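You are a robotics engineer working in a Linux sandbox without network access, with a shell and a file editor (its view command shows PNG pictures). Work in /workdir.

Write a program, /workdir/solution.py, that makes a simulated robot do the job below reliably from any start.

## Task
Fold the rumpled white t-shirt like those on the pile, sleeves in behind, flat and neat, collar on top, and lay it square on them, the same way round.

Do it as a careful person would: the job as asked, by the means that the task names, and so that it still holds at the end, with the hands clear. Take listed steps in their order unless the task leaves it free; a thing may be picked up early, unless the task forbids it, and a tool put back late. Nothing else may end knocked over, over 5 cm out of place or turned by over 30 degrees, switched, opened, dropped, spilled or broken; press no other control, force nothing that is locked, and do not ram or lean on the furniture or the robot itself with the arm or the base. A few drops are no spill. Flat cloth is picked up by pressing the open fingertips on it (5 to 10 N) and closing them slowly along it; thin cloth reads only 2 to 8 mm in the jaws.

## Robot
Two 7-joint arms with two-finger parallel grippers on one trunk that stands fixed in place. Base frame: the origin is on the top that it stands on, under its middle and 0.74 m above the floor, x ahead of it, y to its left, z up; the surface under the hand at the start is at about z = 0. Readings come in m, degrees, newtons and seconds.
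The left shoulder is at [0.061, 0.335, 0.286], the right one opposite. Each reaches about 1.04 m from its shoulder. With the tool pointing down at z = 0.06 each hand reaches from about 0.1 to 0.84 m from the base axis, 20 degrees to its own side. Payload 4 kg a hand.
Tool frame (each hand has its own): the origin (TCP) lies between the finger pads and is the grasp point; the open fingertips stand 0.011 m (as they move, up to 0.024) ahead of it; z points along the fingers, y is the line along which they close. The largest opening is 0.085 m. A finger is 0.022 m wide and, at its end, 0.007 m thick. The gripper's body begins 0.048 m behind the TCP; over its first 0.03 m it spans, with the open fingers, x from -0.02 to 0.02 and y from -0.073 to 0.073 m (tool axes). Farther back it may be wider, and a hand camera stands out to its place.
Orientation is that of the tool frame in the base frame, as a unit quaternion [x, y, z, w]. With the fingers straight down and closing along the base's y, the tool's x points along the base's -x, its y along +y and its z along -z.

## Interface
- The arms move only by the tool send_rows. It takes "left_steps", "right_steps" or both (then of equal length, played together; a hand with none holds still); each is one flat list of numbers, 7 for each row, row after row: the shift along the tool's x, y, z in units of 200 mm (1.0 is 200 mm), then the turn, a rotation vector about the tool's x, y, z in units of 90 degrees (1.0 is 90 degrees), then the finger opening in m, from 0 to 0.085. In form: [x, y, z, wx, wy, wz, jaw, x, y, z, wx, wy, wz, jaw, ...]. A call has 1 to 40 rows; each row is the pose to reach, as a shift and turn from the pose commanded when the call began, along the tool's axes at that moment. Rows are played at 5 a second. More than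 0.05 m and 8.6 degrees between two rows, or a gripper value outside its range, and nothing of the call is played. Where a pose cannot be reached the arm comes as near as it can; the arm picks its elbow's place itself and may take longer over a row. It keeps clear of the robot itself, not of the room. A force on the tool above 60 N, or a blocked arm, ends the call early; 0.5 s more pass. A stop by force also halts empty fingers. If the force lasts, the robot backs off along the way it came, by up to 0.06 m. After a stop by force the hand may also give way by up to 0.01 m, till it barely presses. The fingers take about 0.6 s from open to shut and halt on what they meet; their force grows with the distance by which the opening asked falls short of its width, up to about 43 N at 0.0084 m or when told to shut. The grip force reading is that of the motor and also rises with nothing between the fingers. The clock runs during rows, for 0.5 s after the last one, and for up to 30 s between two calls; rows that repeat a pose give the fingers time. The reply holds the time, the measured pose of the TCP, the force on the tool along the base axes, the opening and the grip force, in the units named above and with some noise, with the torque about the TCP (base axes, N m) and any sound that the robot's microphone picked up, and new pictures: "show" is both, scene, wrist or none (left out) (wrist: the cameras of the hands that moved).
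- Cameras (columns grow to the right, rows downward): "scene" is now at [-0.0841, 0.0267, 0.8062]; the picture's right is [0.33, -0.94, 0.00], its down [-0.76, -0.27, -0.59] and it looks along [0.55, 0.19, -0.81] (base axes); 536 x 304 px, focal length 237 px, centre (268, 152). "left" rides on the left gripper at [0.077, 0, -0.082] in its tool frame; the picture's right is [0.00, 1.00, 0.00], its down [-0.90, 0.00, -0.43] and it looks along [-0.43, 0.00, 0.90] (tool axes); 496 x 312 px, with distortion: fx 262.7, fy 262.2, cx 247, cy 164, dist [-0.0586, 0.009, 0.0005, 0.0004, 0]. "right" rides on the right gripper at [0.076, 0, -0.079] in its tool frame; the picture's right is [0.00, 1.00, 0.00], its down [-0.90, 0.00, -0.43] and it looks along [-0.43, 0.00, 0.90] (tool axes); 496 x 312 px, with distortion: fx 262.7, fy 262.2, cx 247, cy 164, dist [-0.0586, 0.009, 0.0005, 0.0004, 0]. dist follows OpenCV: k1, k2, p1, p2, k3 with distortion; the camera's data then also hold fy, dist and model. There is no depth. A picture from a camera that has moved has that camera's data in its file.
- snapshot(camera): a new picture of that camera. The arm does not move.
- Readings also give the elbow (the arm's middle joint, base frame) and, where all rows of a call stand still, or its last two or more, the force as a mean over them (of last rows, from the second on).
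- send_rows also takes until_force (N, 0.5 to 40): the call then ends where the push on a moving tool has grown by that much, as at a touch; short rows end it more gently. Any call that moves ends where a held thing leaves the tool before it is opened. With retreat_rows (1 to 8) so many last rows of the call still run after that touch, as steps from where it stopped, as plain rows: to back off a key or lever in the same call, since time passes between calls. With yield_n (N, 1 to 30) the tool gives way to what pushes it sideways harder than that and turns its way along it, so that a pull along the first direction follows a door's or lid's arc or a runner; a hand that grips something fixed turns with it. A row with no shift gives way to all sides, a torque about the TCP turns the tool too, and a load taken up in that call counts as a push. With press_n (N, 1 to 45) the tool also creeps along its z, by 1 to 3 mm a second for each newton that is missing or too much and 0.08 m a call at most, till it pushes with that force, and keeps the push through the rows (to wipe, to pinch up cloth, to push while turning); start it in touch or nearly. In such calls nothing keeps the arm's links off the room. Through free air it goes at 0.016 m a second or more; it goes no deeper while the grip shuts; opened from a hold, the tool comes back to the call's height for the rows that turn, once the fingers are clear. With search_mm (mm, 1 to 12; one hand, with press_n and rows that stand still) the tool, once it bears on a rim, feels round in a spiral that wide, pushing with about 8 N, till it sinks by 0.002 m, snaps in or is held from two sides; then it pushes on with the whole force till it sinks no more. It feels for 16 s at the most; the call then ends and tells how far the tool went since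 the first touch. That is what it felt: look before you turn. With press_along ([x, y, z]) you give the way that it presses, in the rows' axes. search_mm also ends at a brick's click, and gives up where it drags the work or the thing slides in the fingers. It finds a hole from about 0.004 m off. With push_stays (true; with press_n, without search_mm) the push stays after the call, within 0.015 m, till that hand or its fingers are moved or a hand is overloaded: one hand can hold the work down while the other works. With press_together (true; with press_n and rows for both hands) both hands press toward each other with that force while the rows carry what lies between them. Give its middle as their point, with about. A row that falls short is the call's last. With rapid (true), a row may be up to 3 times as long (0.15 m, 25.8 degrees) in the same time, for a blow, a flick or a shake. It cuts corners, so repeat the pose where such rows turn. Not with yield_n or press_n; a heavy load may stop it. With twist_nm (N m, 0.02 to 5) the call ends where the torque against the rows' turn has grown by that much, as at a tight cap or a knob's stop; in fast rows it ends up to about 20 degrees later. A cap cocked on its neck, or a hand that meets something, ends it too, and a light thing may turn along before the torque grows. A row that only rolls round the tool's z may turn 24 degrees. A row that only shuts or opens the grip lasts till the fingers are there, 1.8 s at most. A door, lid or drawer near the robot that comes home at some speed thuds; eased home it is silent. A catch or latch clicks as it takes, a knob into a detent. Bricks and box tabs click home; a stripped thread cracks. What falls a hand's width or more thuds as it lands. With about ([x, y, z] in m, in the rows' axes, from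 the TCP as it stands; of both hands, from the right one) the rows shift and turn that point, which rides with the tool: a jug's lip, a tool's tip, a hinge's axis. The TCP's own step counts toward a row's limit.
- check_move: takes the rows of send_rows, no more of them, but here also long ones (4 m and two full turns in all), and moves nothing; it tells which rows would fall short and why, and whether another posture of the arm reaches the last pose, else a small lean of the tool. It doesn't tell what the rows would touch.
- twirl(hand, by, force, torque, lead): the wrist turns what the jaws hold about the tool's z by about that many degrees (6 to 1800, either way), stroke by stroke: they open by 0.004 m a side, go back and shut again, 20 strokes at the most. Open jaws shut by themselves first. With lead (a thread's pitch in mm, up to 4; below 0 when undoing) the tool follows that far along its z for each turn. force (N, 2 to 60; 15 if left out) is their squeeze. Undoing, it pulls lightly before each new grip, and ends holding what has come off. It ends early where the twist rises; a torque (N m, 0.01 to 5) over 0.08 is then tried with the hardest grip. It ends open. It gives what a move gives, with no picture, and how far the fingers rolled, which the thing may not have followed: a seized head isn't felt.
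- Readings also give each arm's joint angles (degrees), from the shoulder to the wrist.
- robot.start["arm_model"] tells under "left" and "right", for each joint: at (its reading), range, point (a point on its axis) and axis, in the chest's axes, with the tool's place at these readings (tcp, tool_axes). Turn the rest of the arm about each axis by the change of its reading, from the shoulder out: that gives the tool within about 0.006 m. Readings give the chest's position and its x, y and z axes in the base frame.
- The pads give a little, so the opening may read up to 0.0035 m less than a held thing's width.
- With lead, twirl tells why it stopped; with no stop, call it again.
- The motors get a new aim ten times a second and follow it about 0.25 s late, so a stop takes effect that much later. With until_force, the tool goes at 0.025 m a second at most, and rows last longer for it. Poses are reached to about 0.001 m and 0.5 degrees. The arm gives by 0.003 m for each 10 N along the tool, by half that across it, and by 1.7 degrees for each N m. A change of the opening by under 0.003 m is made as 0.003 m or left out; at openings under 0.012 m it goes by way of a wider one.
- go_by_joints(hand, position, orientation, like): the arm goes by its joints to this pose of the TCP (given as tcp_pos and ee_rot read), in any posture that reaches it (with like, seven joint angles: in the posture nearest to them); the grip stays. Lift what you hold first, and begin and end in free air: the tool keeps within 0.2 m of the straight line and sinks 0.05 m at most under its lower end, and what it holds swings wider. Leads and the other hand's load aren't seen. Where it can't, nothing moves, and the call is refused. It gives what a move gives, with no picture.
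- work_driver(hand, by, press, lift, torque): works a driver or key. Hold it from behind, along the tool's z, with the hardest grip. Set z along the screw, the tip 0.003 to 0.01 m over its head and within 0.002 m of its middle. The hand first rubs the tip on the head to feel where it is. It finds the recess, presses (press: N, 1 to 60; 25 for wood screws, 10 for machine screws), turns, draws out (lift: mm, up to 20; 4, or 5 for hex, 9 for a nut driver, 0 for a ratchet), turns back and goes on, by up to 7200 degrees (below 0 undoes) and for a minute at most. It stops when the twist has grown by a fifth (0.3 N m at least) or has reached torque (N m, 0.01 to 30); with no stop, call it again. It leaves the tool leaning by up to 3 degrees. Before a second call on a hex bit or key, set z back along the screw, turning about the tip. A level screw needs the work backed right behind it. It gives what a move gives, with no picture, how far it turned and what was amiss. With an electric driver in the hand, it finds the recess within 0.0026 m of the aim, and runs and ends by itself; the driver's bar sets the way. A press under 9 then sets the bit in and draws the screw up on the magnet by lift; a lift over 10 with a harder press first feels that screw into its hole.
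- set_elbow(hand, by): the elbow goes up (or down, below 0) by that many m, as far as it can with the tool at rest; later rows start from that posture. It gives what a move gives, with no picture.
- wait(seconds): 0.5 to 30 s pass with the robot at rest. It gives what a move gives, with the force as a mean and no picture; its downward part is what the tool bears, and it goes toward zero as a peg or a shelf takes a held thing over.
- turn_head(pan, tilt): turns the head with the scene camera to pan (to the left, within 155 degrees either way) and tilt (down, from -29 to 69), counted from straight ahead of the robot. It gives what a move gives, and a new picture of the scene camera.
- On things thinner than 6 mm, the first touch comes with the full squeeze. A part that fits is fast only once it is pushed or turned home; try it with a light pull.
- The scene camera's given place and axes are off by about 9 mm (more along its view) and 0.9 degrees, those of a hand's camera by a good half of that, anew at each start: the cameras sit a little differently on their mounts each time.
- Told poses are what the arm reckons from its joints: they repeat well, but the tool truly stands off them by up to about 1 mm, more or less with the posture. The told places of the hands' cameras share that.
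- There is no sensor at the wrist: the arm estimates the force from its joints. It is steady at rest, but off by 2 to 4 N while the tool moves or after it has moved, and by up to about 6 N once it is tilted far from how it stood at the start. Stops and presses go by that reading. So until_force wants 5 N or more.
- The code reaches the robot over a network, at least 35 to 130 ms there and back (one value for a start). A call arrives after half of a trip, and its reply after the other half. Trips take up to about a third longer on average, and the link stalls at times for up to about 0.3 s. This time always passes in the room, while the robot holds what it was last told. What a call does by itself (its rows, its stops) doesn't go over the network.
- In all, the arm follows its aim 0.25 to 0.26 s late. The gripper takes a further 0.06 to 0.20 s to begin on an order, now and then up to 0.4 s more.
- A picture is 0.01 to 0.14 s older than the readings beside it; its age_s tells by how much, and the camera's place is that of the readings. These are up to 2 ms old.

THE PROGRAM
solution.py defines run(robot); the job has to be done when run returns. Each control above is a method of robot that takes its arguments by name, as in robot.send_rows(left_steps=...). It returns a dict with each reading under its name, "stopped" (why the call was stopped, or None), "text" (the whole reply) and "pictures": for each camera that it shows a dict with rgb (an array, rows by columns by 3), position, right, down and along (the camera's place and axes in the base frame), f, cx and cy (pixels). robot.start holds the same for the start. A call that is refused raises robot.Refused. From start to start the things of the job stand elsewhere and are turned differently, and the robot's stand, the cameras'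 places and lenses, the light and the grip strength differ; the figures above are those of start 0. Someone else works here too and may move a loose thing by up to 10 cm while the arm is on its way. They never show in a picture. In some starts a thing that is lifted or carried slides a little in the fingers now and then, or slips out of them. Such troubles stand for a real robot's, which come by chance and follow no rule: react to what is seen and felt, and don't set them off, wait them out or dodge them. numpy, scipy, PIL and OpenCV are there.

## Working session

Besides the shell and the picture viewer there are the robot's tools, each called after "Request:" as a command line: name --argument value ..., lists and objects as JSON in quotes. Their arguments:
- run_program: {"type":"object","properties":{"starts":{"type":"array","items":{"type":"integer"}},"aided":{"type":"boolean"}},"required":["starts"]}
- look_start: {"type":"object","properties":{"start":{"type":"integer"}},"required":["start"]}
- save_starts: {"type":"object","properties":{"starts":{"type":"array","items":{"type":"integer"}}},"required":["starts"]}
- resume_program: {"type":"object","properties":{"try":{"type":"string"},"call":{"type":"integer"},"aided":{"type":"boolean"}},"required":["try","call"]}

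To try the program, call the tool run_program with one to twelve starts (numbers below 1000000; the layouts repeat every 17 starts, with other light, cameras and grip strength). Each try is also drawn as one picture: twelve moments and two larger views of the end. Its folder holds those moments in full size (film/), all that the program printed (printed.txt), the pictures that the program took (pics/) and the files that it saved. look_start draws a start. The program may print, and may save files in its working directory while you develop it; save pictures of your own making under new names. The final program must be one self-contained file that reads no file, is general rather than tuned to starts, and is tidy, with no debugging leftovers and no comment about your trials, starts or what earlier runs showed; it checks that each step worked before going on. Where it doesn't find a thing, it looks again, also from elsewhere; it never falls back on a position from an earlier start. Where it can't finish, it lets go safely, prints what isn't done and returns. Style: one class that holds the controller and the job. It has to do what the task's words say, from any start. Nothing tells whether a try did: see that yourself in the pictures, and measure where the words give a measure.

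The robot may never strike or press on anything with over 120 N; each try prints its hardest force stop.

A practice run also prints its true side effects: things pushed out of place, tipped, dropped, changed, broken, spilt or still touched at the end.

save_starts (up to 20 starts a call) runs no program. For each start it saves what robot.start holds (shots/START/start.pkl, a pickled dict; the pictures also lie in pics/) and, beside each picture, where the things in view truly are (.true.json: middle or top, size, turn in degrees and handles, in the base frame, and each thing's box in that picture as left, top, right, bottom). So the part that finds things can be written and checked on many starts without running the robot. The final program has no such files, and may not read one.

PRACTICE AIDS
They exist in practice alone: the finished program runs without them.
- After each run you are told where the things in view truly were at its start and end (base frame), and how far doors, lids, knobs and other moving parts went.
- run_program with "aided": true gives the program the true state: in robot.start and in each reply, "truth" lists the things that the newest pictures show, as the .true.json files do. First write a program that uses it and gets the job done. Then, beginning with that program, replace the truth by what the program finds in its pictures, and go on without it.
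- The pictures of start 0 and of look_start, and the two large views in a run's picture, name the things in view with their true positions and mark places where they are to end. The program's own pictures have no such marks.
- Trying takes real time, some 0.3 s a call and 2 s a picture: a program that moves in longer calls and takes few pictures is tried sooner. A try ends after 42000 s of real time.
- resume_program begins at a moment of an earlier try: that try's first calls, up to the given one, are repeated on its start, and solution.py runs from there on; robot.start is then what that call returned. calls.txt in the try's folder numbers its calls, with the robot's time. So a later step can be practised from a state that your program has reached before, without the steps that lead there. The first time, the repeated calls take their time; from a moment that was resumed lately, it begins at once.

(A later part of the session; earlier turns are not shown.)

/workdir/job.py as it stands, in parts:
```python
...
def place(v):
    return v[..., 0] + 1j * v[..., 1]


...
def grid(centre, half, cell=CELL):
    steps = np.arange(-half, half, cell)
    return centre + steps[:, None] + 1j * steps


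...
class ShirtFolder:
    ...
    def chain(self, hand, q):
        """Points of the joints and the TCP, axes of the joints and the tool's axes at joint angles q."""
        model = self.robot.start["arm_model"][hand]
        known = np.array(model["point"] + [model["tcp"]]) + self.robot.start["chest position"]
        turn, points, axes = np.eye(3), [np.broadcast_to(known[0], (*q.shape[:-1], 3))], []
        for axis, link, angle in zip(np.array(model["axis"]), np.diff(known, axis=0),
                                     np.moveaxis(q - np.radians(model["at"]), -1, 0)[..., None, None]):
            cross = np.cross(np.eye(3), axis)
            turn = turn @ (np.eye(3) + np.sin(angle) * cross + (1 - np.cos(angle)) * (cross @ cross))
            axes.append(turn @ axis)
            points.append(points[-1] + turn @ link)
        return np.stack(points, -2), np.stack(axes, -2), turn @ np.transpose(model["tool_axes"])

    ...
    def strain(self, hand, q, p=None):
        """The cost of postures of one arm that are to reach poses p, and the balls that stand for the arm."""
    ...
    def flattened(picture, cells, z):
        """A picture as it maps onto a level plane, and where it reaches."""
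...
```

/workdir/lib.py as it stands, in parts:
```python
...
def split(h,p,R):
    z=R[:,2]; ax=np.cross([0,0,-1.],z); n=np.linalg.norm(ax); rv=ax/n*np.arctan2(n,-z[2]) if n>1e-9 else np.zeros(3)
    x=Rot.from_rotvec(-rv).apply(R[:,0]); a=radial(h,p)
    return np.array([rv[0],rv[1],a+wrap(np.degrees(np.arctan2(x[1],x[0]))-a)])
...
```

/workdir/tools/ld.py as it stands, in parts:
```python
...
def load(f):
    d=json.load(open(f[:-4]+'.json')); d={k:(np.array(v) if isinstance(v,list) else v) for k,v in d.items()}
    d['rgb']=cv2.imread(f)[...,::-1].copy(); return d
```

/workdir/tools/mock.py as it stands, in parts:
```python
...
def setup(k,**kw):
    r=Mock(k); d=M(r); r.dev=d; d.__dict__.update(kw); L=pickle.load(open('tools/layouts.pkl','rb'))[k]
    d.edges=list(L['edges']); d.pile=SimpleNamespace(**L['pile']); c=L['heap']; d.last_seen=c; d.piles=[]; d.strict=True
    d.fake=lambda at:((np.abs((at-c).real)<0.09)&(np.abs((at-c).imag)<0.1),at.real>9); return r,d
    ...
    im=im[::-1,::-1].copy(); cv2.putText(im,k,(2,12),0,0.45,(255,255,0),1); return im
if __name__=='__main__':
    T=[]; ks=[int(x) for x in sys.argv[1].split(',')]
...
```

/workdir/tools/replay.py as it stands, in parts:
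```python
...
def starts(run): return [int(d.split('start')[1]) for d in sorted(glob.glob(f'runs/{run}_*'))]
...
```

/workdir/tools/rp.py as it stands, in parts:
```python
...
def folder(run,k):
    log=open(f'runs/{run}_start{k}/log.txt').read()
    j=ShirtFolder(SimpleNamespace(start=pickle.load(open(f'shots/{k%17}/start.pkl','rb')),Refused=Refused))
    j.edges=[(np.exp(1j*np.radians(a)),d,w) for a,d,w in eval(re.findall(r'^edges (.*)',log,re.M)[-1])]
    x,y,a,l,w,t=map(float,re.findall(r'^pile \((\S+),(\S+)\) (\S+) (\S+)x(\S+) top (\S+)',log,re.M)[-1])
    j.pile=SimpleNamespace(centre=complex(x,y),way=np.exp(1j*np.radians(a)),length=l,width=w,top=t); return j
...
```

View /workdir/view/s.png

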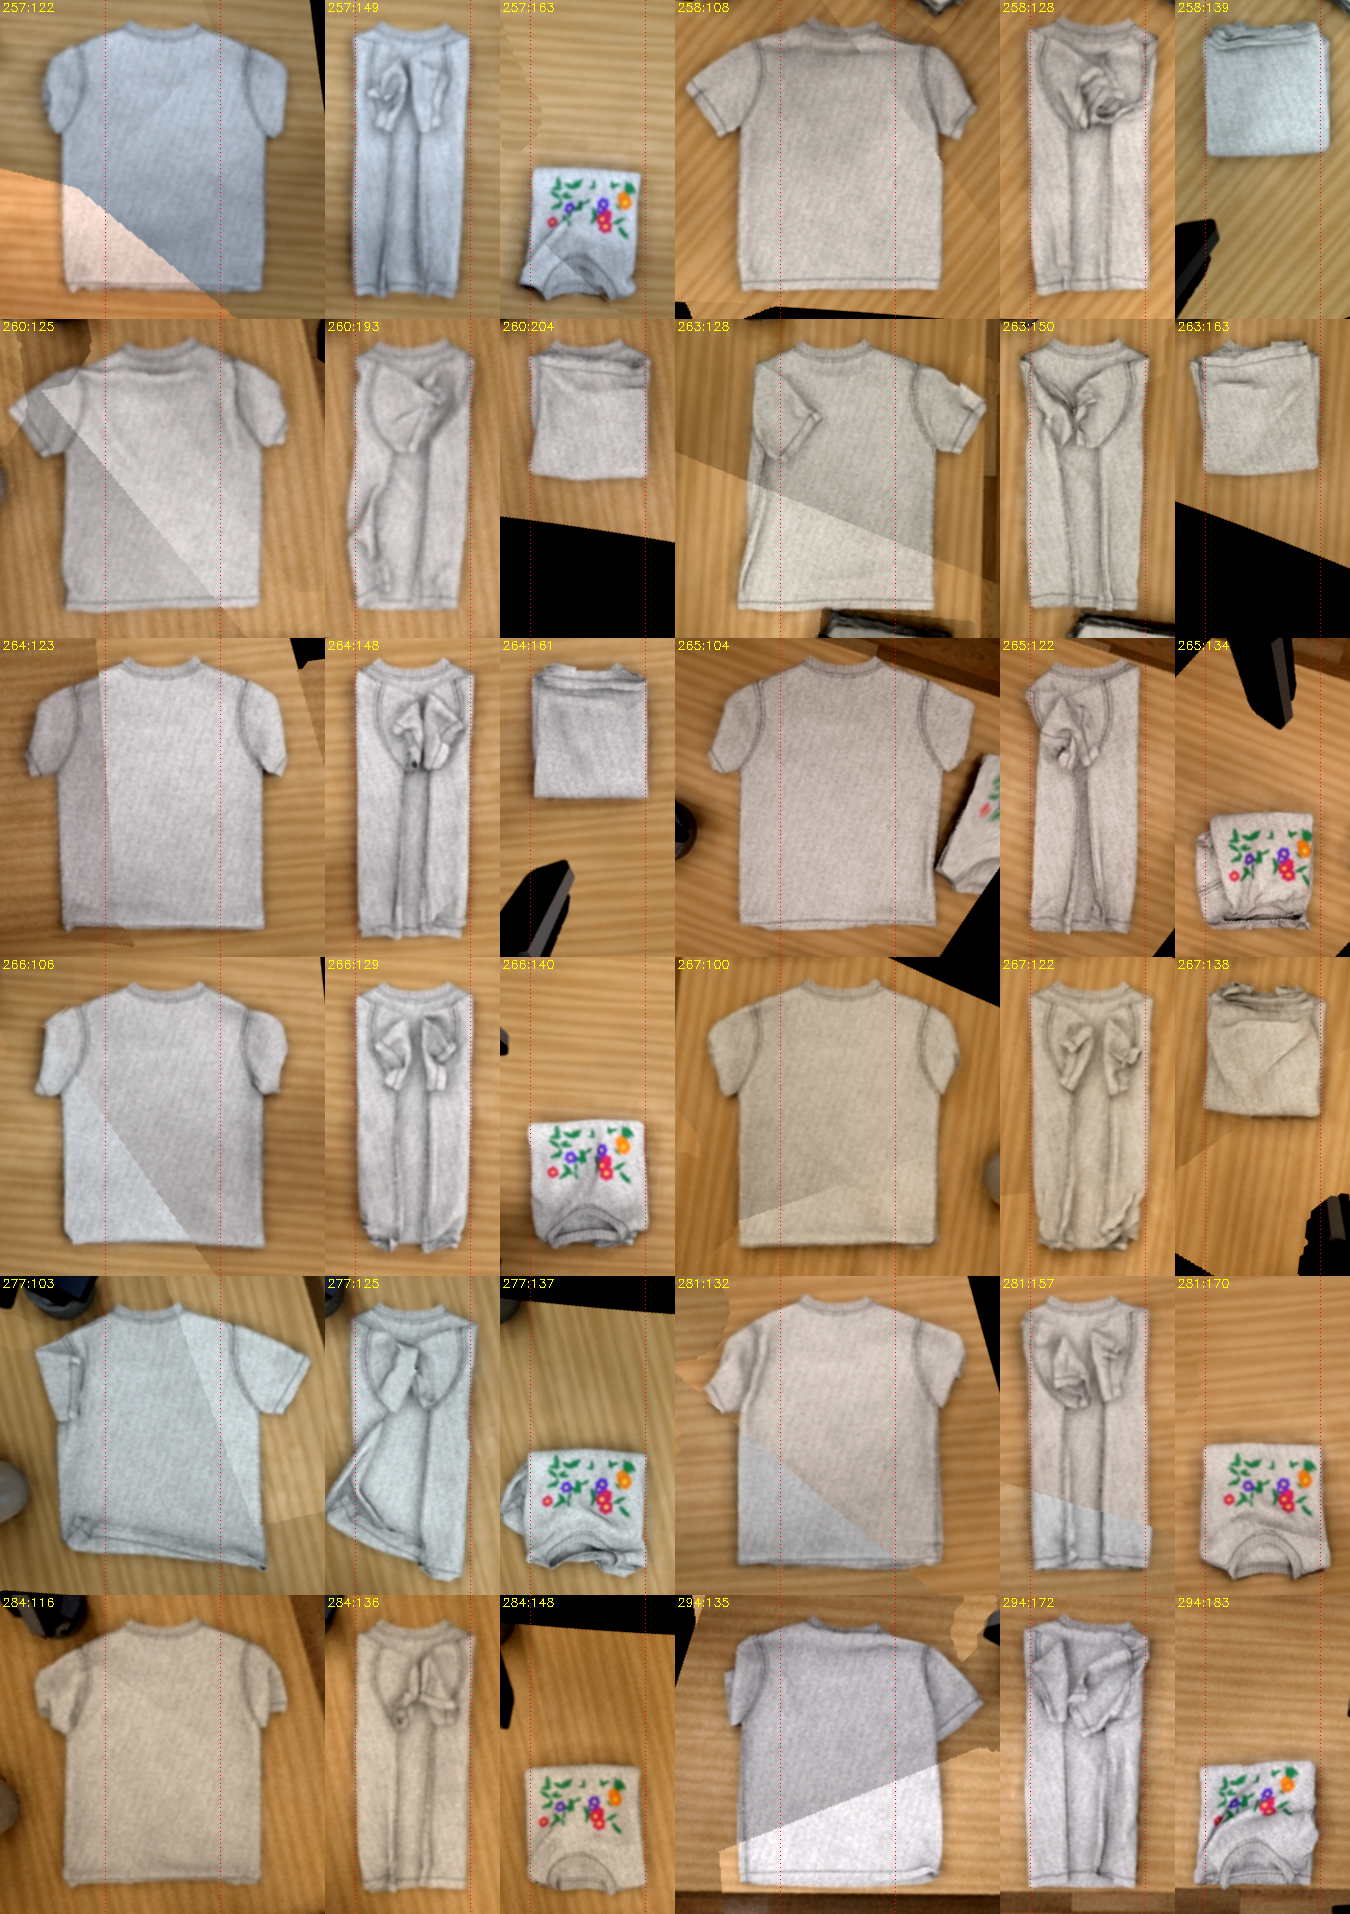

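```bash
cd /workdir && cat > tools/hover.py <<'E'
import glob,re,cv2,numpy as np,os,json,sys
# hover.py RUN step starts... : the wrist pictures above the first pinch of that step
def pics(run,k,step,which=0):
    L=open(f'runs/{run}_start{k}/log.txt').read()
    m=list(re.finditer(r'real=\S+ \d+ move<approach<handle<'+step+r'.*\n((?:     [lr] .*\n)+)',L))[which]; out=[]
    for h,pos in re.findall(r'     ([lr]) (\[.*?\])',m[1]):
        fs=glob.glob(f'runs/{run}_start{k}/pics/*_{"left" if h=="l" else "right"}.json'); p=np.array(eval(pos))
        def d(f):
            j=json.load(open(f)); r,dn,al=(np.array(j[x]) for x in ('right','down','along')); x=-0.902*dn-0.4315*al; z=-0.4315*dn+0.902*al
            return np.linalg.norm(np.array(j['position'])-0.077*x+0.082*z-p)
        out.append(cv2.imread(min(fs,key=d).replace('.json','.png')))
    g=re.search(r'go<pinch<handle\n((?:     [lr] .*\n)+)',L[m.end():]); print(k,re.sub(r' q\[.*\n',' ',g[1]).replace('     ','') if g else '')
    return out
if __name__=='__main__':
    T=[]
    for k in sys.argv[3:]:
        row=[im[0:260,60:436] for im in (pics(sys.argv[1],k,sys.argv[2])*2)[:2]]; row[0]=row[0].copy(); cv2.putText(row[0],f'{k}',(2,14),0,0.5,(0,0,255),1); T.append(np.hstack(row))
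    if len(T)%2: T.append(T[0]*0)
    cv2.imwrite('view/s.png',np.vstack([np.hstack(T[i:i+2]) for i in range(0,len(T),2)]))
E
rm view/s.png; python3 tools/hover.py 020 fold_in_half 257 266 267 264 284 281 265 294
```

```text
257 l [0.304, 0.291, 0.029] F[-4.3, 1.4, 2.7] w0.002 g36.6 r [0.199, 0.184, 0.029] F[-1.9, 0.8, 4.0] w0.002 g36.5 
266 l [0.302, 0.288, 0.029] F[0.1, 2.7, 10.3] w0.0017 g40.9 r [0.201, 0.176, 0.03] F[1.3, 0.2, 2.8] w0.0032 g12.2 
267 l [0.211, -0.01, 0.029] F[-3.1, -1.8, 8.5] w0.0048 g39.6 r [0.131, -0.101, 0.031] F[-0.2, -1.0, 11.7] w0.0036 g39.8 
264 l [0.553, -0.01, 0.031] F[2.2, 0.6, 6.3] w0.0 g22.8 r [0.443, -0.089, 0.03] F[0.9, -2.6, 5.6] w0.0036 g31.7 
284 l [0.125, 0.001, 0.028] F[-2.9, 2.0, 6.9] w0.0029 g39.9 r [0.25, 0.064, 0.028] F[-2.2, 1.7, 4.3] w0.0026 g9.4 
281 l [0.354, 0.304, 0.029] F[-3.0, 2.1, 5.4] w0.0033 g6.3 r [0.228, 0.21, 0.03] F[0.4, 2.8, 4.6] w0.0026 g8.7 
265 l [0.286, 0.104, 0.027] F[0.5, 1.2, 3.6] w0.0032 g13.1 r [0.41, 0.053, 0.029] F[-0.2, 1.8, 7.0] w0.0023 g11.3 
294 l [0.16, -0.191, 0.031] F[-0.7, -1.6, 8.7] w0.0011 g21.6 r [0.27, -0.306, 0.03] F[-1.6, -2.4, 5.5] w0.0043 g21.8 
```

View /workdir/view/s.png

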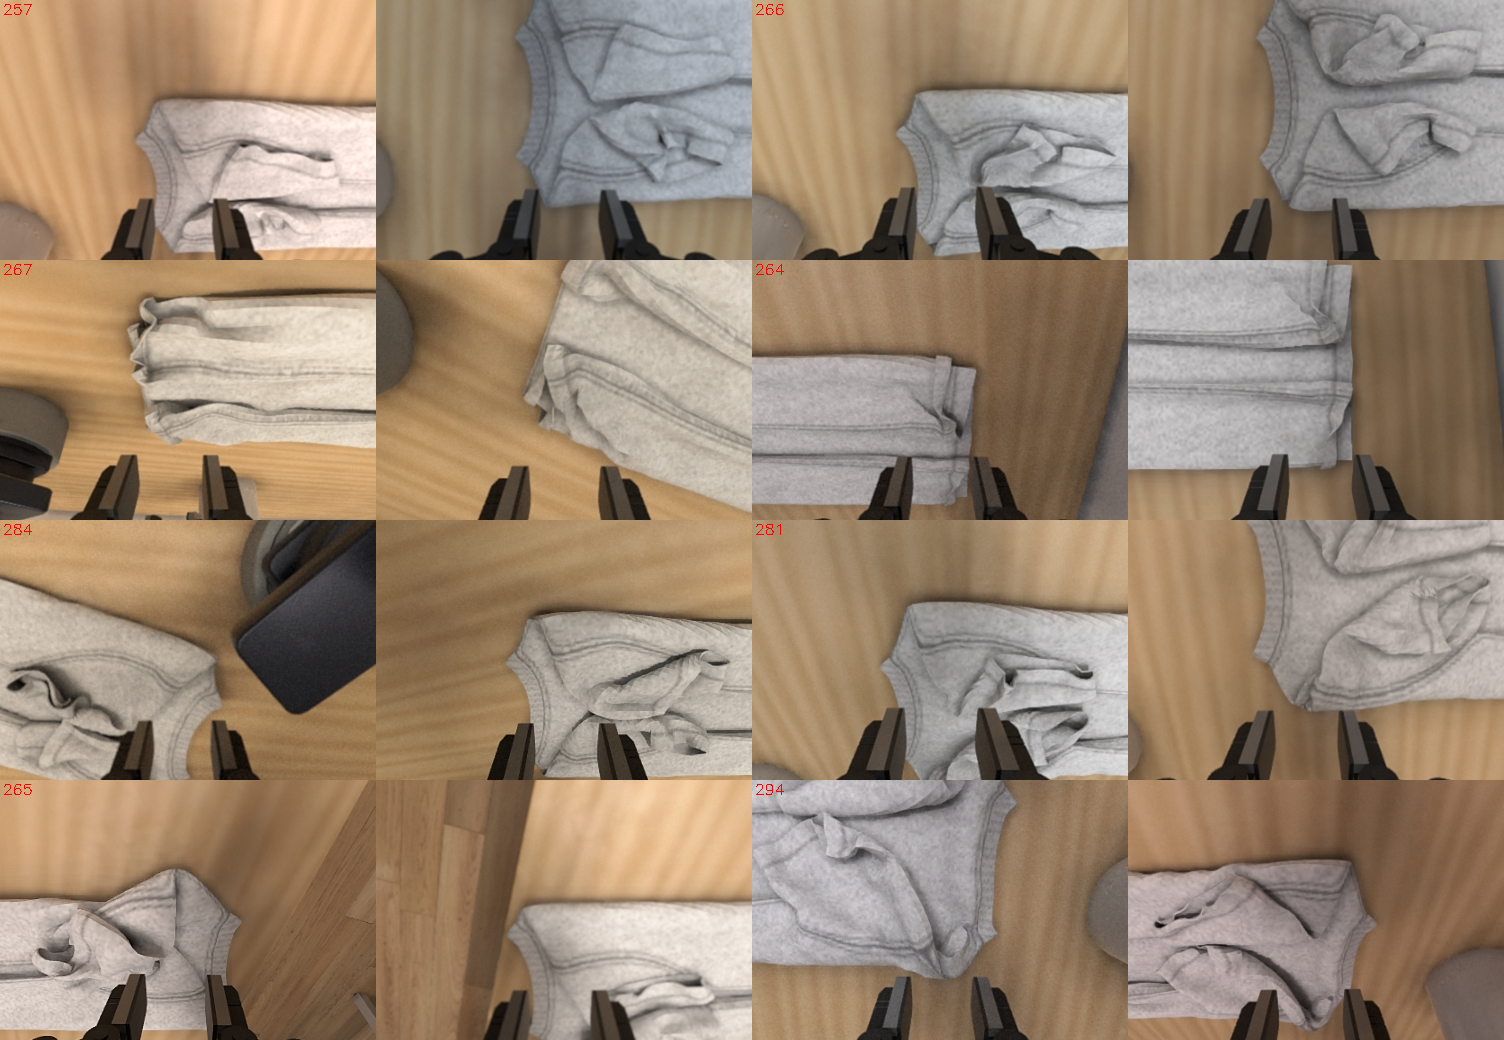

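```bash
cd /workdir && cat > tools/hmap.py <<'E'
import sys,glob,pickle,cv2,numpy as np
sys.path.insert(0,'/workdir')
from job import *
def hmap(a,b,pile,half=0.14):
    cells=pile['centre']+pile['way']*grid(0,half,0.0015); zs=np.arange(0.03,0.11,0.002); S=[]
    for z in zs:
        ims=[]
        for p in (a,b):
            g=np.log(ShirtFolder.flattened(p,cells,z)[0]+4); g=cv2.GaussianBlur(g,(0,0),0.8)-cv2.GaussianBlur(g,(0,0),4); ims.append(g)
        f=lambda x:cv2.GaussianBlur(x.sum(-1),(0,0),5)
        S.append(f(ims[0]*ims[1])/np.sqrt(f(ims[0]**2)*f(ims[1]**2)+1e-12))
    S=np.array(S); h=zs[S.argmax(0)]; rgb=ShirtFolder.flattened(a,cells,0.058)[0]
    return cv2.medianBlur(h.astype('f4'),5),S.max(0),rgb
if __name__=='__main__':
    T=[]
    for spec in sys.argv[2:]:
        k,i=(spec+':0').split(':')[:2]
        fo=sorted(glob.glob(f'runs/{sys.argv[1]}_start{k}/v*_end_obl.pkl'))[int(i)]; fa=[f for f in sorted(glob.glob(f'runs/{sys.argv[1]}_start{k}/v*_end_on.pkl')) if f<fo][-1]
        (a,pile),(b,_)=(pickle.load(open(f,'rb')) for f in (fa,fo)); h,s,rgb=hmap(a,b,pile)
        col=cv2.applyColorMap(np.clip((h-0.042)/0.045*255,0,255).astype('u1'),cv2.COLORMAP_JET); col[s<0.35]=0
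        im=np.vstack([rgb.astype('u1')[::-1,::-1,::-1],col[::-1,::-1]]); im=cv2.resize(im,None,fx=1.35,fy=1.35); cv2.putText(im,spec,(2,14),0,0.5,(0,0,255),1); T.append(im)
    n=min(6,len(T))
    while len(T)%n: T.append(T[0]*0)
    cv2.imwrite('view/s.png',np.vstack([np.hstack(T[i:i+n]) for i in range(0,len(T),n)]))
E
python3 tools/hmap.py 020 257 284 294 265 281 266
```

```text
(no output)
```

View /workdir/view/s.png

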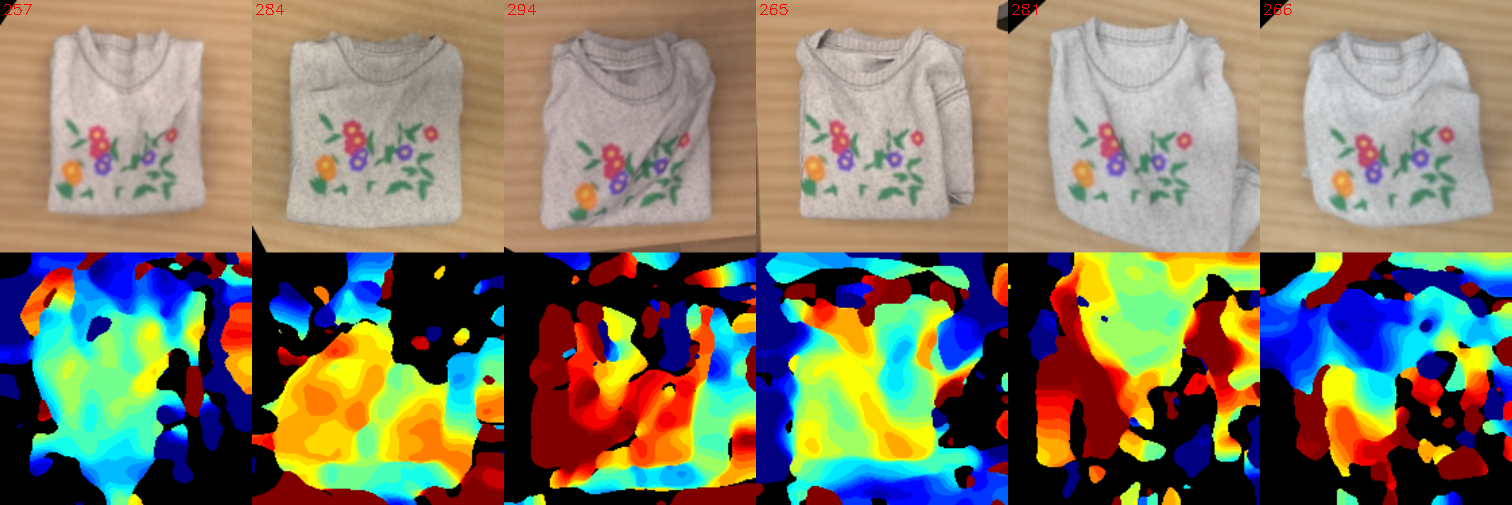

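```bash
cd /workdir && grep -B7 "REFUSED" runs/020_start260/log.txt | cut -c1-260 | grep -v "^LOOK\|TRUE\|^sides" | head -34; echo; grep -B9 -m1 "!! left" runs/020_start277/log.txt | cut -c1-250; grep -m1 edges runs/020_start277/log.txt; echo; grep -E "^(SLID|PUSH|box|not done)" runs/020_start266/log.txt | tail -9 | cut -c1-200
```

```text
     l [0.087, -0.083, 0.458] F[-4.3, 0.5, -0.4] w0.085 g0.0 q[82, 0, -4, 82, 0, 79, 0]
[137] t=448.0 real=3 1 move<shoot_from<watch<look
     l [0.088, -0.083, 0.458] F[-4.3, 0.5, -0.4] w0.085 g0.0 q[82, 0, -4, 82, 0, 79, 0]
HANDLE fold_sides cost 1.6 total 1.6 {'right': ['(0.295,-0.394)', 10, '(0.362,-0.348)', 0, 0], 'left': ['(0.061,-0.179)', 10, '(0.260,-0.058)', 0, 0]}
  REFUSED go_by_joints it found no way there; nothing moved [ 0.06 -0.18  0.12] [ 103.   30.   -0.  117.   69.   23. -107.]
--
     l [0.065, -0.189, 0.469] F[-2.3, 1.1, 1.1] w0.085 g0.1 q[89, 27, -1, 42, 1, 104, 0]
HANDLE fold_sides cost 1.5 total 0.4 {'right': ['(0.294,-0.394)', 10, '(0.364,-0.347)', 0, 0], 'left': ['(0.061,-0.179)', 10, '(0.260,-0.057)', 0, 0]}
[147] t=467.9 real=11 go_by_joints travel<approach<handle<fold_sides
     l [0.543, 0.2, 0.3] F[-1.5, -1.2, 0.8] w0.085 g0.1 q[16, 27, 2, 73, -1, 80, 1]
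  REFUSED go_by_joints it found no way there; nothing moved [ 0.06 -0.18  0.12] [ 103.   30.   -0.  117.   69.   23. -107.]
--
HANDLE fold_sides cost 1.5 total 2.5 {'right': ['(0.295,-0.394)', 10, '(0.363,-0.347)', 0, 0], 'left': ['(0.062,-0.178)', 10, '(0.259,-0.057)', 0, 0]}
[157] t=487.2 real=8 go_by_joints travel<approach<handle<fold_sides
     r [0.295, -0.394, 0.125] F[0.3, 0.3, 1.1] w0.0495 g0.1 q[-22, 15, 1, 131, -9, 42, -29]
[158] t=490.6 real=8 go_by_joints travel<approach<handle<fold_sides
     l [0.134, 0.049, 0.18] F[-2.6, 1.2, 2.7] w0.085 g0.1 q[74, 8, -1, 124, 0, 47, 0]
  REFUSED go_by_joints it found no way there; nothing moved [ 0.06 -0.18  0.12] [ 103.   30.   -0.  118.   69.   23. -107.]
--
[168] t=506.0 real=3 1 move<shoot_from<watch<look
     l [0.064, -0.138, 0.463] F[0.4, 1.6, 1.6] w0.085 g0.1 q[87, 13, -3, 65, 1, 90, -1]
HANDLE fold_sides cost 3.7 total 1.8 {'left': ['(0.062,-0.178)', 10, '(0.259,-0.058)', 0, 0]}
   audit ['travel', 'approach', 'handle']: left 2.0@20 right 0.0@0 clash 1.4@15 of 25
  REFUSED go_by_joints it found no way there; nothing moved [ 0.06 -0.18  0.12] [ 102.   30.   -0.  118.   69.   23. -107.]

[80] t=279.9 real=11 go_by_joints travel<approach<handle<spread_out
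     r [0.285, 0.058, 0.125] F[-0.3, -0.5, -1.5] w0.0296 g0.1 q[42, 39, -23, 92, 10, 61, -37]
[81] t=281.2 real=4 1 move<approach<handle<spread_out
     l [0.07, -0.061, 0.125] F[0.8, -2.3, -0.4] w0.0304 g0.1 q[69, 24, -4, 121, -34, 34, 106]
     r [0.286, 0.058, 0.125] F[-0.2, -0.3, -1.3] w0.0296 g0.1 q[42, 39, -23, 91, 10, 61, -37]
   audit ['go', 'pinch', 'handle']: left 17.3@2 right 0.0@0 clash 0.0@0 of 10
[83] t=282.2 real=4 10 move<go<pinch<handle
     l [0.065, -0.05, 0.062] F[0.3, -1.6, 0.2] w0.0304 g0.0 q[64, 33, -11, 126, -41, 22, 114]
     r [0.277, 0.07, 0.045] F[0.3, -1.3, -1.1] w0.0296 g0.2 q[46, 47, -21, 93, 12, 52, -39]
   !! left hand out of reach, approached as far as the arm can: row 2 (row 2: the arm would meet the robot's body; short by 0.016 m and 0.0 degrees)
edges [(45, 0.38, False), (135, 0.86, True), (-135, 0.44, True), (-45, 0.92, False)]

PUSH ['left'] cost 1.6 [('(0.536,0.385)', 23), ('(0.544,0.463)', 23)]
box ['pile_has_moved', 'slide_pile'] (0.580,0.571) -28 0.248x0.210 z 0.047 fill 0.87 [([0.59, 0.557, 0.031], -127.0), ([0.606, 0.556, 0.01], -127.0)]
PUSH ['left'] cost 1.6 [('(0.473,0.655)', 24), ('(0.540,0.624)', 23)]
box ['pile_has_moved', 'slide_pile'] (0.616,0.549) -33 0.245x0.212 z 0.047 fill 0.86 [([0.625, 0.535, 0.031], -131.0), ([0.634, 0.534, 0.01], -130.0)]
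PUSH ['left'] cost 1.6 [('(0.522,0.647)', 23), ('(0.581,0.607)', 23)]
box ['pile_has_moved', 'slide_pile'] (0.645,0.519) -39 0.245x0.212 z 0.047 fill 0.85 [([0.651, 0.504, 0.031], -137.0), ([0.656, 0.501, 0.01], -136.0)]
SLID False (0.656,0.508) -40
not done: the pile could not be put back in its place
box ['pile_has_moved'] (0.644,0.520) -39 0.249x0.214 z 0.047 fill 0.84 [([0.651, 0.504, 0.031], -137.0), ([0.656, 0.501, 0.01], -136.0)]
```

```bash
cd /workdir && grep -E "^(SLID|PUSH|box|not done|OVERH|pile )" runs/020_start266/log.txt | cut -c1-190 | sed "s/\['pile_has_moved', 'slide_pile'\]//"; for k in 257 258 284 265; do grep -E "^(SLID|PUSH|box.*slide|pilebox.*slide)" runs/020_start$k/log.txt | cut -c1-190 | sed "s/\['pile_has_moved', 'slide_pile'\]//"; echo; done
```

```text
pile (0.599,0.501) -45 0.222x0.187 top 0.029
SLIDE (0.594,0.504) -> (0.510,0.363) loaded False
PUSH ['left'] cost 0.0 [('(0.673,0.616)', 0), ('(0.568,0.455)', 0)]
SLID True (0.511,0.363) -41
box ['overhang', 'run'] (0.501,0.358) -38 0.220x0.208 z 0.049 fill 0.85 [([0.513, 0.361, 0.031], -132.0), ([0.524, 0.356, 0.01], -135.0)]
OVERHANG [[0.007, -0.003], [0.027, 0.001]]
box ['overhang', 'run'] (0.498,0.372) -41 0.239x0.208 z 0.049 fill 0.84 [([0.511, 0.358, 0.031], -132.0), ([0.522, 0.354, 0.01], -135.0)]
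OVERHANG [[0.028, -0.003], [0.014, 0.01]]
box ['overhang', 'run'] (0.500,0.374) -40 0.241x0.214 z 0.049 fill 0.85 [([0.509, 0.361, 0.031], -133.0), ([0.519, 0.356, 0.01], -136.0)]
OVERHANG [[0.029, -0.002], [0.015, 0.016]]
SLIDE (0.511,0.363) -> (0.595,0.504) loaded True
box  (0.501,0.375) -35 0.248x0.212 z 0.047 fill 0.84 [([0.509, 0.361, 0.031], -133.0), ([0.519, 0.356, 0.01], -136.0)]
PUSH ['left'] cost 1.6 [('(0.447,0.246)', 23), ('(0.532,0.417)', 23)]
box  (0.575,0.522) -32 0.248x0.210 z 0.047 fill 0.87 [([0.584, 0.507, 0.031], -131.0), ([0.598, 0.503, 0.01], -131.0)]
PUSH ['left'] cost 1.6 [('(0.536,0.385)', 23), ('(0.544,0.463)', 23)]
box  (0.580,0.571) -28 0.248x0.210 z 0.047 fill 0.87 [([0.59, 0.557, 0.031], -127.0), ([0.606, 0.556, 0.01], -127.0)]
PUSH ['left'] cost 1.6 [('(0.473,0.655)', 24), ('(0.540,0.624)', 23)]
box  (0.616,0.549) -33 0.245x0.212 z 0.047 fill 0.86 [([0.625, 0.535, 0.031], -131.0), ([0.634, 0.534, 0.01], -130.0)]
PUSH ['left'] cost 1.6 [('(0.522,0.647)', 23), ('(0.581,0.607)', 23)]
box  (0.645,0.519) -39 0.245x0.212 z 0.047 fill 0.85 [([0.651, 0.504, 0.031], -137.0), ([0.656, 0.501, 0.01], -136.0)]
SLID False (0.656,0.508) -40
not done: the pile could not be put back in its place
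box ['pile_has_moved'] (0.644,0.520) -39 0.249x0.214 z 0.047 fill 0.84 [([0.651, 0.504, 0.031], -137.0), ([0.656, 0.501, 0.01], -136.0)]
SLIDE (0.472,0.604) -> (0.537,0.438) loaded False
pilebox  (0.472,0.604) -42 0.214x0.181 z 0.032 fill 0.93 [([0.475, 0.603, 0.031], -132.0), ([0.486, 0.599, 0.01], -135.0)]
PUSH ['left'] cost 0.0 [('(0.381,0.725)', 0), ('(0.467,0.540)', 0)]
pilebox  (0.539,0.442) -43 0.214x0.183 z 0.032 fill 0.93 [([0.541, 0.439, 0.031], -134.0), ([0.549, 0.442, 0.01], -136.0)]
SLID True (0.539,0.442) -43
SLIDE (0.539,0.442) -> (0.472,0.604) loaded True
box  (0.535,0.455) -44 0.224x0.205 z 0.047 fill 0.86 [([0.541, 0.441, 0.031], -134.0), ([0.548, 0.443, 0.01], -137.0)]
PUSH ['left'] cost 1.6 [('(0.629,0.321)', 23), ('(0.542,0.503)', 23)]
box  (0.453,0.609) -37 0.226x0.206 z 0.047 fill 0.85 [([0.46, 0.596, 0.031], -127.0), ([0.474, 0.6, 0.01], -129.0)]
SLID True (0.458,0.598) -35

SLIDE (0.242,0.234) -> (0.363,0.232) loaded False
pilebox  (0.242,0.234) 3 0.225x0.188 z 0.033 fill 0.92 [([0.245, 0.233, 0.031], -88.0), ([0.257, 0.234, 0.01], -92.0)]
PUSH ['right'] cost 4.4 [('(0.091,0.198)', -12), ('(0.239,0.239)', 0)]
pilebox  (0.356,0.273) 5 0.223x0.188 z 0.033 fill 0.93 [([0.36, 0.272, 0.031], -85.0)]
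PUSH ['left'] cost 1.2 [('(0.332,0.406)', 12), ('(0.347,0.339)', -5)]
pilebox  (0.363,0.236) 4 0.225x0.189 z 0.033 fill 0.93 [([0.368, 0.236, 0.031], -86.0)]
SLID True (0.363,0.236) 4
SLIDE (0.363,0.236) -> (0.242,0.234) loaded True
box  (0.330,0.234) -5 0.323x0.234 z 0.048 fill 0.73 [([0.356, 0.239, 0.031], -101.0)]
PUSH ['left'] cost 3.7 [('(0.515,0.246)', 24), ('(0.368,0.235)', 23)]
box  (0.228,0.213) 0 0.289x0.233 z 0.048 fill 0.75 [([0.244, 0.217, 0.031], -95.0)]
SLID True (0.243,0.228) 4

SLIDE (0.648,-0.344) -> (0.513,-0.393) loaded False
pilebox  (0.648,-0.344) -126 0.220x0.185 z 0.032 fill 0.93 [([0.647, -0.345, 0.031], 144.0), ([0.647, -0.361, 0.01], 141.0)]
PUSH ['right'] cost 0.0 [('(0.737,-0.222)', 0), ('(0.650,-0.341)', 0)]
pilebox  (0.580,-0.437) -126 0.219x0.186 z 0.032 fill 0.93 [([0.578, -0.44, 0.031], 144.0), ([0.582, -0.451, 0.01], 142.0)]
PUSH ['right'] cost 0.0 [('(0.690,-0.513)', 0), ('(0.600,-0.452)', 0)]
pilebox  (0.512,-0.391) -126 0.219x0.187 z 0.032 fill 0.94 [([0.51, -0.393, 0.031], 144.0), ([0.513, -0.404, 0.01], 141.0)]
SLID True (0.512,-0.391) -126
SLIDE (0.512,-0.391) -> (0.648,-0.344) loaded True
box  (0.517,-0.379) -131 0.237x0.232 z 0.047 fill 0.83 [([0.51, -0.39, 0.031], 144.0), ([0.513, -0.402, 0.01], 141.0)]
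PUSH ['right'] cost 1.6 [('(0.423,-0.512)', 24), ('(0.509,-0.394)', 23)]
box  (0.586,-0.275) -129 0.237x0.233 z 0.047 fill 0.84 [([0.58, -0.286, 0.031], 147.0), ([0.583, -0.299, 0.01], 145.0)]
PUSH ['left'] cost 1.6 [('(0.474,-0.207)', 24), ('(0.568,-0.274)', 23)]
```

```bash
cd /workdir && cat tools/refused.py | head -40; grep -h "REFUSED" runs/01[5-9]*/log.txt runs/020*/log.txt | sed 's/REFUSED go_by_joints//; s/nothing moved//' | sort | uniq -c | sort -rn | cut -c1-170 | head -30
```

```text
import sys,re; sys.path[:0]=['/workdir/tools']
from rp import *
np.set_printoptions(linewidth=200,suppress=True)
run=sys.argv[1]
for d in sorted(glob.glob(f'runs/{run}_*')):
    k=int(d.split('start')[1]); L=open(d+'/log.txt').read().split('\n'); q={h:None for h in HANDS}; last=None; pend=[]
    for i,l in enumerate(L):
        m=re.match(r'     ([lr]) .*? q(\[.*?\])',l)
        if m:
            h={'l':'left','r':'right'}[m[1]]; new=eval(m[2])
            if 'go_by' in L[i-1] and any(p==h for p in pend): print('      then',h,q[h],'->',new,'other',q[OTHER[h]],L[i-1].split()[4][7:30]); pend=[]
            q[h]=new
        if 'REFUSED' in l:
            h=re.search(r'the (\w+) hand',L[i+1])[1]; key=(h,tuple(np.round(np.array((q['left'] or [0])+(q['right'] or [0]))/5)))
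            ctx=[x for x in L[max(0,i-3):i] if x.startswith(('HANDLE','   audit'))]
            if key!=last: print(k,'REF',h,q[h],'other',q[OTHER[h]],[c[:90] for c in ctx][-1:])
            last=key; pend=[h]
     62    it found no way there; 
     29    it found no way there;  [0.03 0.03 0.3 ] [95.  8. -0. 99. -0. 73. -0.]
      3    it found no way there;  [-0.03  0.02  0.3 ] [105.   8.  -0.  99.  -0.  73.  -0.]
      2    it found no way there;  [ 0.06 -0.18  0.12] [ 103.   30.   -0.  117.   69.   23. -107.]
      1    it found no way there;  [0.06 0.24 0.2 ] [90. 29. -0. 92. -0. 40.  0.]
      1    it found no way there;  [0.05 0.24 0.2 ] [91. 29. -0. 92. -0. 40.  0.]
      1    it found no way there;  [ 0.06 -0.18  0.12] [ 103.   30.   -0.  118.   69.   23. -107.]
      1    it found no way there;  [ 0.06 -0.18  0.12] [ 102.   30.   -0.  118.   69.   23. -107.]
      1    it found no way there;  [ 0.03 -0.03  0.3 ] [95.  8.  0. 99.  0. 73. -0.]
```

```bash
cd /workdir && python3 - <<'E'
import sys,re,glob,pickle; sys.path[:0]=['/workdir','/workdir/tools']
from mock import *
np.set_printoptions(linewidth=200,suppress=True,precision=3)
r,d=setup(5); Q={h:[] for h in HANDS}
for f in glob.glob('runs/01[6-9]*/log.txt')+glob.glob('runs/020*/log.txt'):
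    for h,q in re.findall(r'go_by_joints.*\n     ([lr]) .*? q(\[.*?\])',open(f).read()): Q['left' if h=='l' else 'right'].append(eval(q))
def feats(h,q):
    c,b=d.strain(h,np.radians(q)); 
    mast=(np.abs(place(b)+0.15)-RADII).min(-1); chest=(np.linalg.norm(b-[0,0,0.286],axis=-1)-RADII).min(-1); ob=(np.abs(place(b)-BASE[OTHER[h]])+np.maximum(b[...,2]-0.4,0)-RADII).min(-1)
    return np.c_[mast,chest,ob,b[:,7,0],b[:,-1,0]]
for h in HANDS:
    q=np.unique(np.array(Q[h]),axis=0); F=feats(h,q); print(h,len(q))
    for j in range(3):
        for i in np.argsort(F[:,j])[:3]: print('  ',j,q[i],F[i])
print(feats('left',np.array([[103,30,0,117,69,23,-107],[95,8,0,99,0,73,0],[105,8,0,99,0,73,0]])));print(feats('right',np.array([[90,29,0,92,0,40,0]])))
E
```

```text
left 1652
   0 [101  34   0 102  30  39 -84] [ 0.099  0.095  0.096 -0.028  0.059]
   0 [ 100   45    2   84   25   73 -138] [ 0.101  0.12   0.096 -0.024  0.12 ]
   0 [ 100   31    2  115   65   23 -103] [0.106 0.055 0.104 0.001 0.097]
   1 [90  8 -6 99  1 73 -1] [0.123 0.019 0.2   0.026 0.027]
   1 [91  8 -5 99  1 73 -1] [0.123 0.019 0.2   0.026 0.027]
   1 [93  8 -2 99  0 73  0] [0.126 0.02  0.198 0.029 0.028]
   2 [92 38  0 93 28 44 95] [0.148 0.142 0.092 0.042 0.141]
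   2 [ 100   45    2   84   25   73 -138] [ 0.101  0.12   0.096 -0.024  0.12 ]
   2 [101  34   0 102  30  39 -84] [ 0.099  0.095  0.096 -0.028  0.059]
right 1282
   0 [107  27   3  73  -1  81   1] [ 0.07   0.132  0.151 -0.072 -0.069]
   0 [105  27  -1  72   0  81   0] [ 0.072  0.14   0.158 -0.076 -0.078]
   0 [105  27  -1  72   1  81   0] [ 0.072  0.139  0.155 -0.076 -0.073]
   1 [ 92   8  -3 125   1  47  -1] [0.134 0.012 0.267 0.035 0.037]
   1 [90  8 -6 99  1 73 -1] [0.123 0.019 0.2   0.027 0.027]
   1 [92  8 -4 99  1 73 -1] [0.122 0.019 0.199 0.025 0.027]
   2 [ 80  39   0  78 -13  67 -67] [0.211 0.184 0.087 0.154 0.087]
   2 [  93   38    2   46   18  100 -101] [0.143 0.214 0.088 0.037 0.138]
   2 [ 79  38   0  80 -13  66 -73] [0.216 0.18  0.098 0.161 0.095]
[[ 0.075  0.039  0.105 -0.027  0.056]
 [ 0.125  0.02   0.198  0.028  0.027]
 [ 0.062  0.019  0.233 -0.034 -0.034]]
[[0.164 0.178 0.014 0.059 0.059]]
```

```bash
cd /workdir && cat tools/rp.py | head -50; sed -n 1,30p tools/strips.py | cut -c1-220
```

```text
import sys,pickle,re,glob; sys.path[:0]=['/workdir','/workdir/tools']
from job import *; import dev; from dev import c2,deg,draw
from looks import loadlook
class Refused(Exception): pass
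def folder(run,k):
    log=open(f'runs/{run}_start{k}/log.txt').read()
    j=ShirtFolder(SimpleNamespace(start=pickle.load(open(f'shots/{k%17}/start.pkl','rb')),Refused=Refused))
    j.edges=[(np.exp(1j*np.radians(a)),d,w) for a,d,w in eval(re.findall(r'^edges (.*)',log,re.M)[-1])]
    x,y,a,l,w,t=map(float,re.findall(r'^pile \((\S+),(\S+)\) (\S+) (\S+)x(\S+) top (\S+)',log,re.M)[-1])
    j.pile=SimpleNamespace(centre=complex(x,y),way=np.exp(1j*np.radians(a)),length=l,width=w,top=t); return j
def view_of(j,run,k,n):
    o,rgb,m,s,i,fr=loadlook(f'runs/{run}_start{k}/look{n:03d}.pkl'); st=np.arange(len(m))*CELL
    v=SimpleNamespace(cells=o+st[:,None]+1j*st,rgb=rgb.astype('f4'),seen=s,visible=s,ink=i,free=fr,cloth=m); return j.outlined(v,m)
def all_looks(run):
    for d in sorted(glob.glob(f'runs/{run}_*')):
        k=int(d.split('start')[1]); log=open(d+'/log.txt').read().split('\nLOOK ')[1:]
        for f,l in zip(sorted(glob.glob(d+'/look*.pkl')),log):
            tr=re.search(r"TRUE (.*)",l); yield k,int(f[-7:-4]),eval(tr[1]) if tr else None,l
import sys; sys.path[:0]=['/workdir/tools']
from rp import *
# strips.py run : flat, one side, strip, packet in the shirt's frame
T=[]; rows={}
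for k,n,tr,l in all_looks(sys.argv[1]):
    if len(sys.argv)>2 and str(k) not in sys.argv[2:]: continue
    r=rows.setdefault(k,dict(ims=[],fr=None,done=False))
    m=re.search(r'^flat .* \((\S+),(\S+)\) (\S+)$',l,re.M)
    if m and 'HANDLE fold_sides' in l: r['fr']=complex(float(m[1]),float(m[2])),np.exp(1j*np.radians(float(m[3]))); r['ims']=[]; r['done']=False
    elif not r['fr'] or r['done']: continue
    j=folder(sys.argv[1],k); v=view_of(j,sys.argv[1],k,n); o,w=r['fr']
    hw=0.26 if not r['ims'] else 0.14 if ('fold_in_half' in l or 'packet' in l) else 0.26
    loc=np.arange(0.46,-0.05,-0.0016)[:,None]+1j*np.arange(hw,-hw,-0.0016)
    g=np.median(v.rgb[v.mask].max(-1))
    im=np.stack([sample(v.rgb[...,c],v.cells,o+w*loc) for c in range(3)],-1); im=np.clip((im*(200/g)-60)*1.35,0,255).astype('u1')
    for y in(-0.092,0.092): im[::4,np.abs(loc[0].imag-y).argmin()]=(255,0,0)
    cv2.putText(im,f'{k}:{n}',(2,11),0,0.4,(255,255,0),1); r['ims'].append(im)
    if re.search('^packet',l,re.M): r['done']=True
R=[np.hstack(r['ims'][:1]+r['ims'][-2:]) for r in rows.values() if len(r['ims'])>2]
W=max(r.shape[1] for r in R); R=[cv2.copyMakeBorder(r,0,0,0,W-r.shape[1],0) for r in R]
while len(R)%2: R.append(R[0]*0)
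cv2.imwrite('view/s.png',np.vstack([np.hstack(R[i:i+2]) for i in range(0,len(R),2)])[...,::-1])
```

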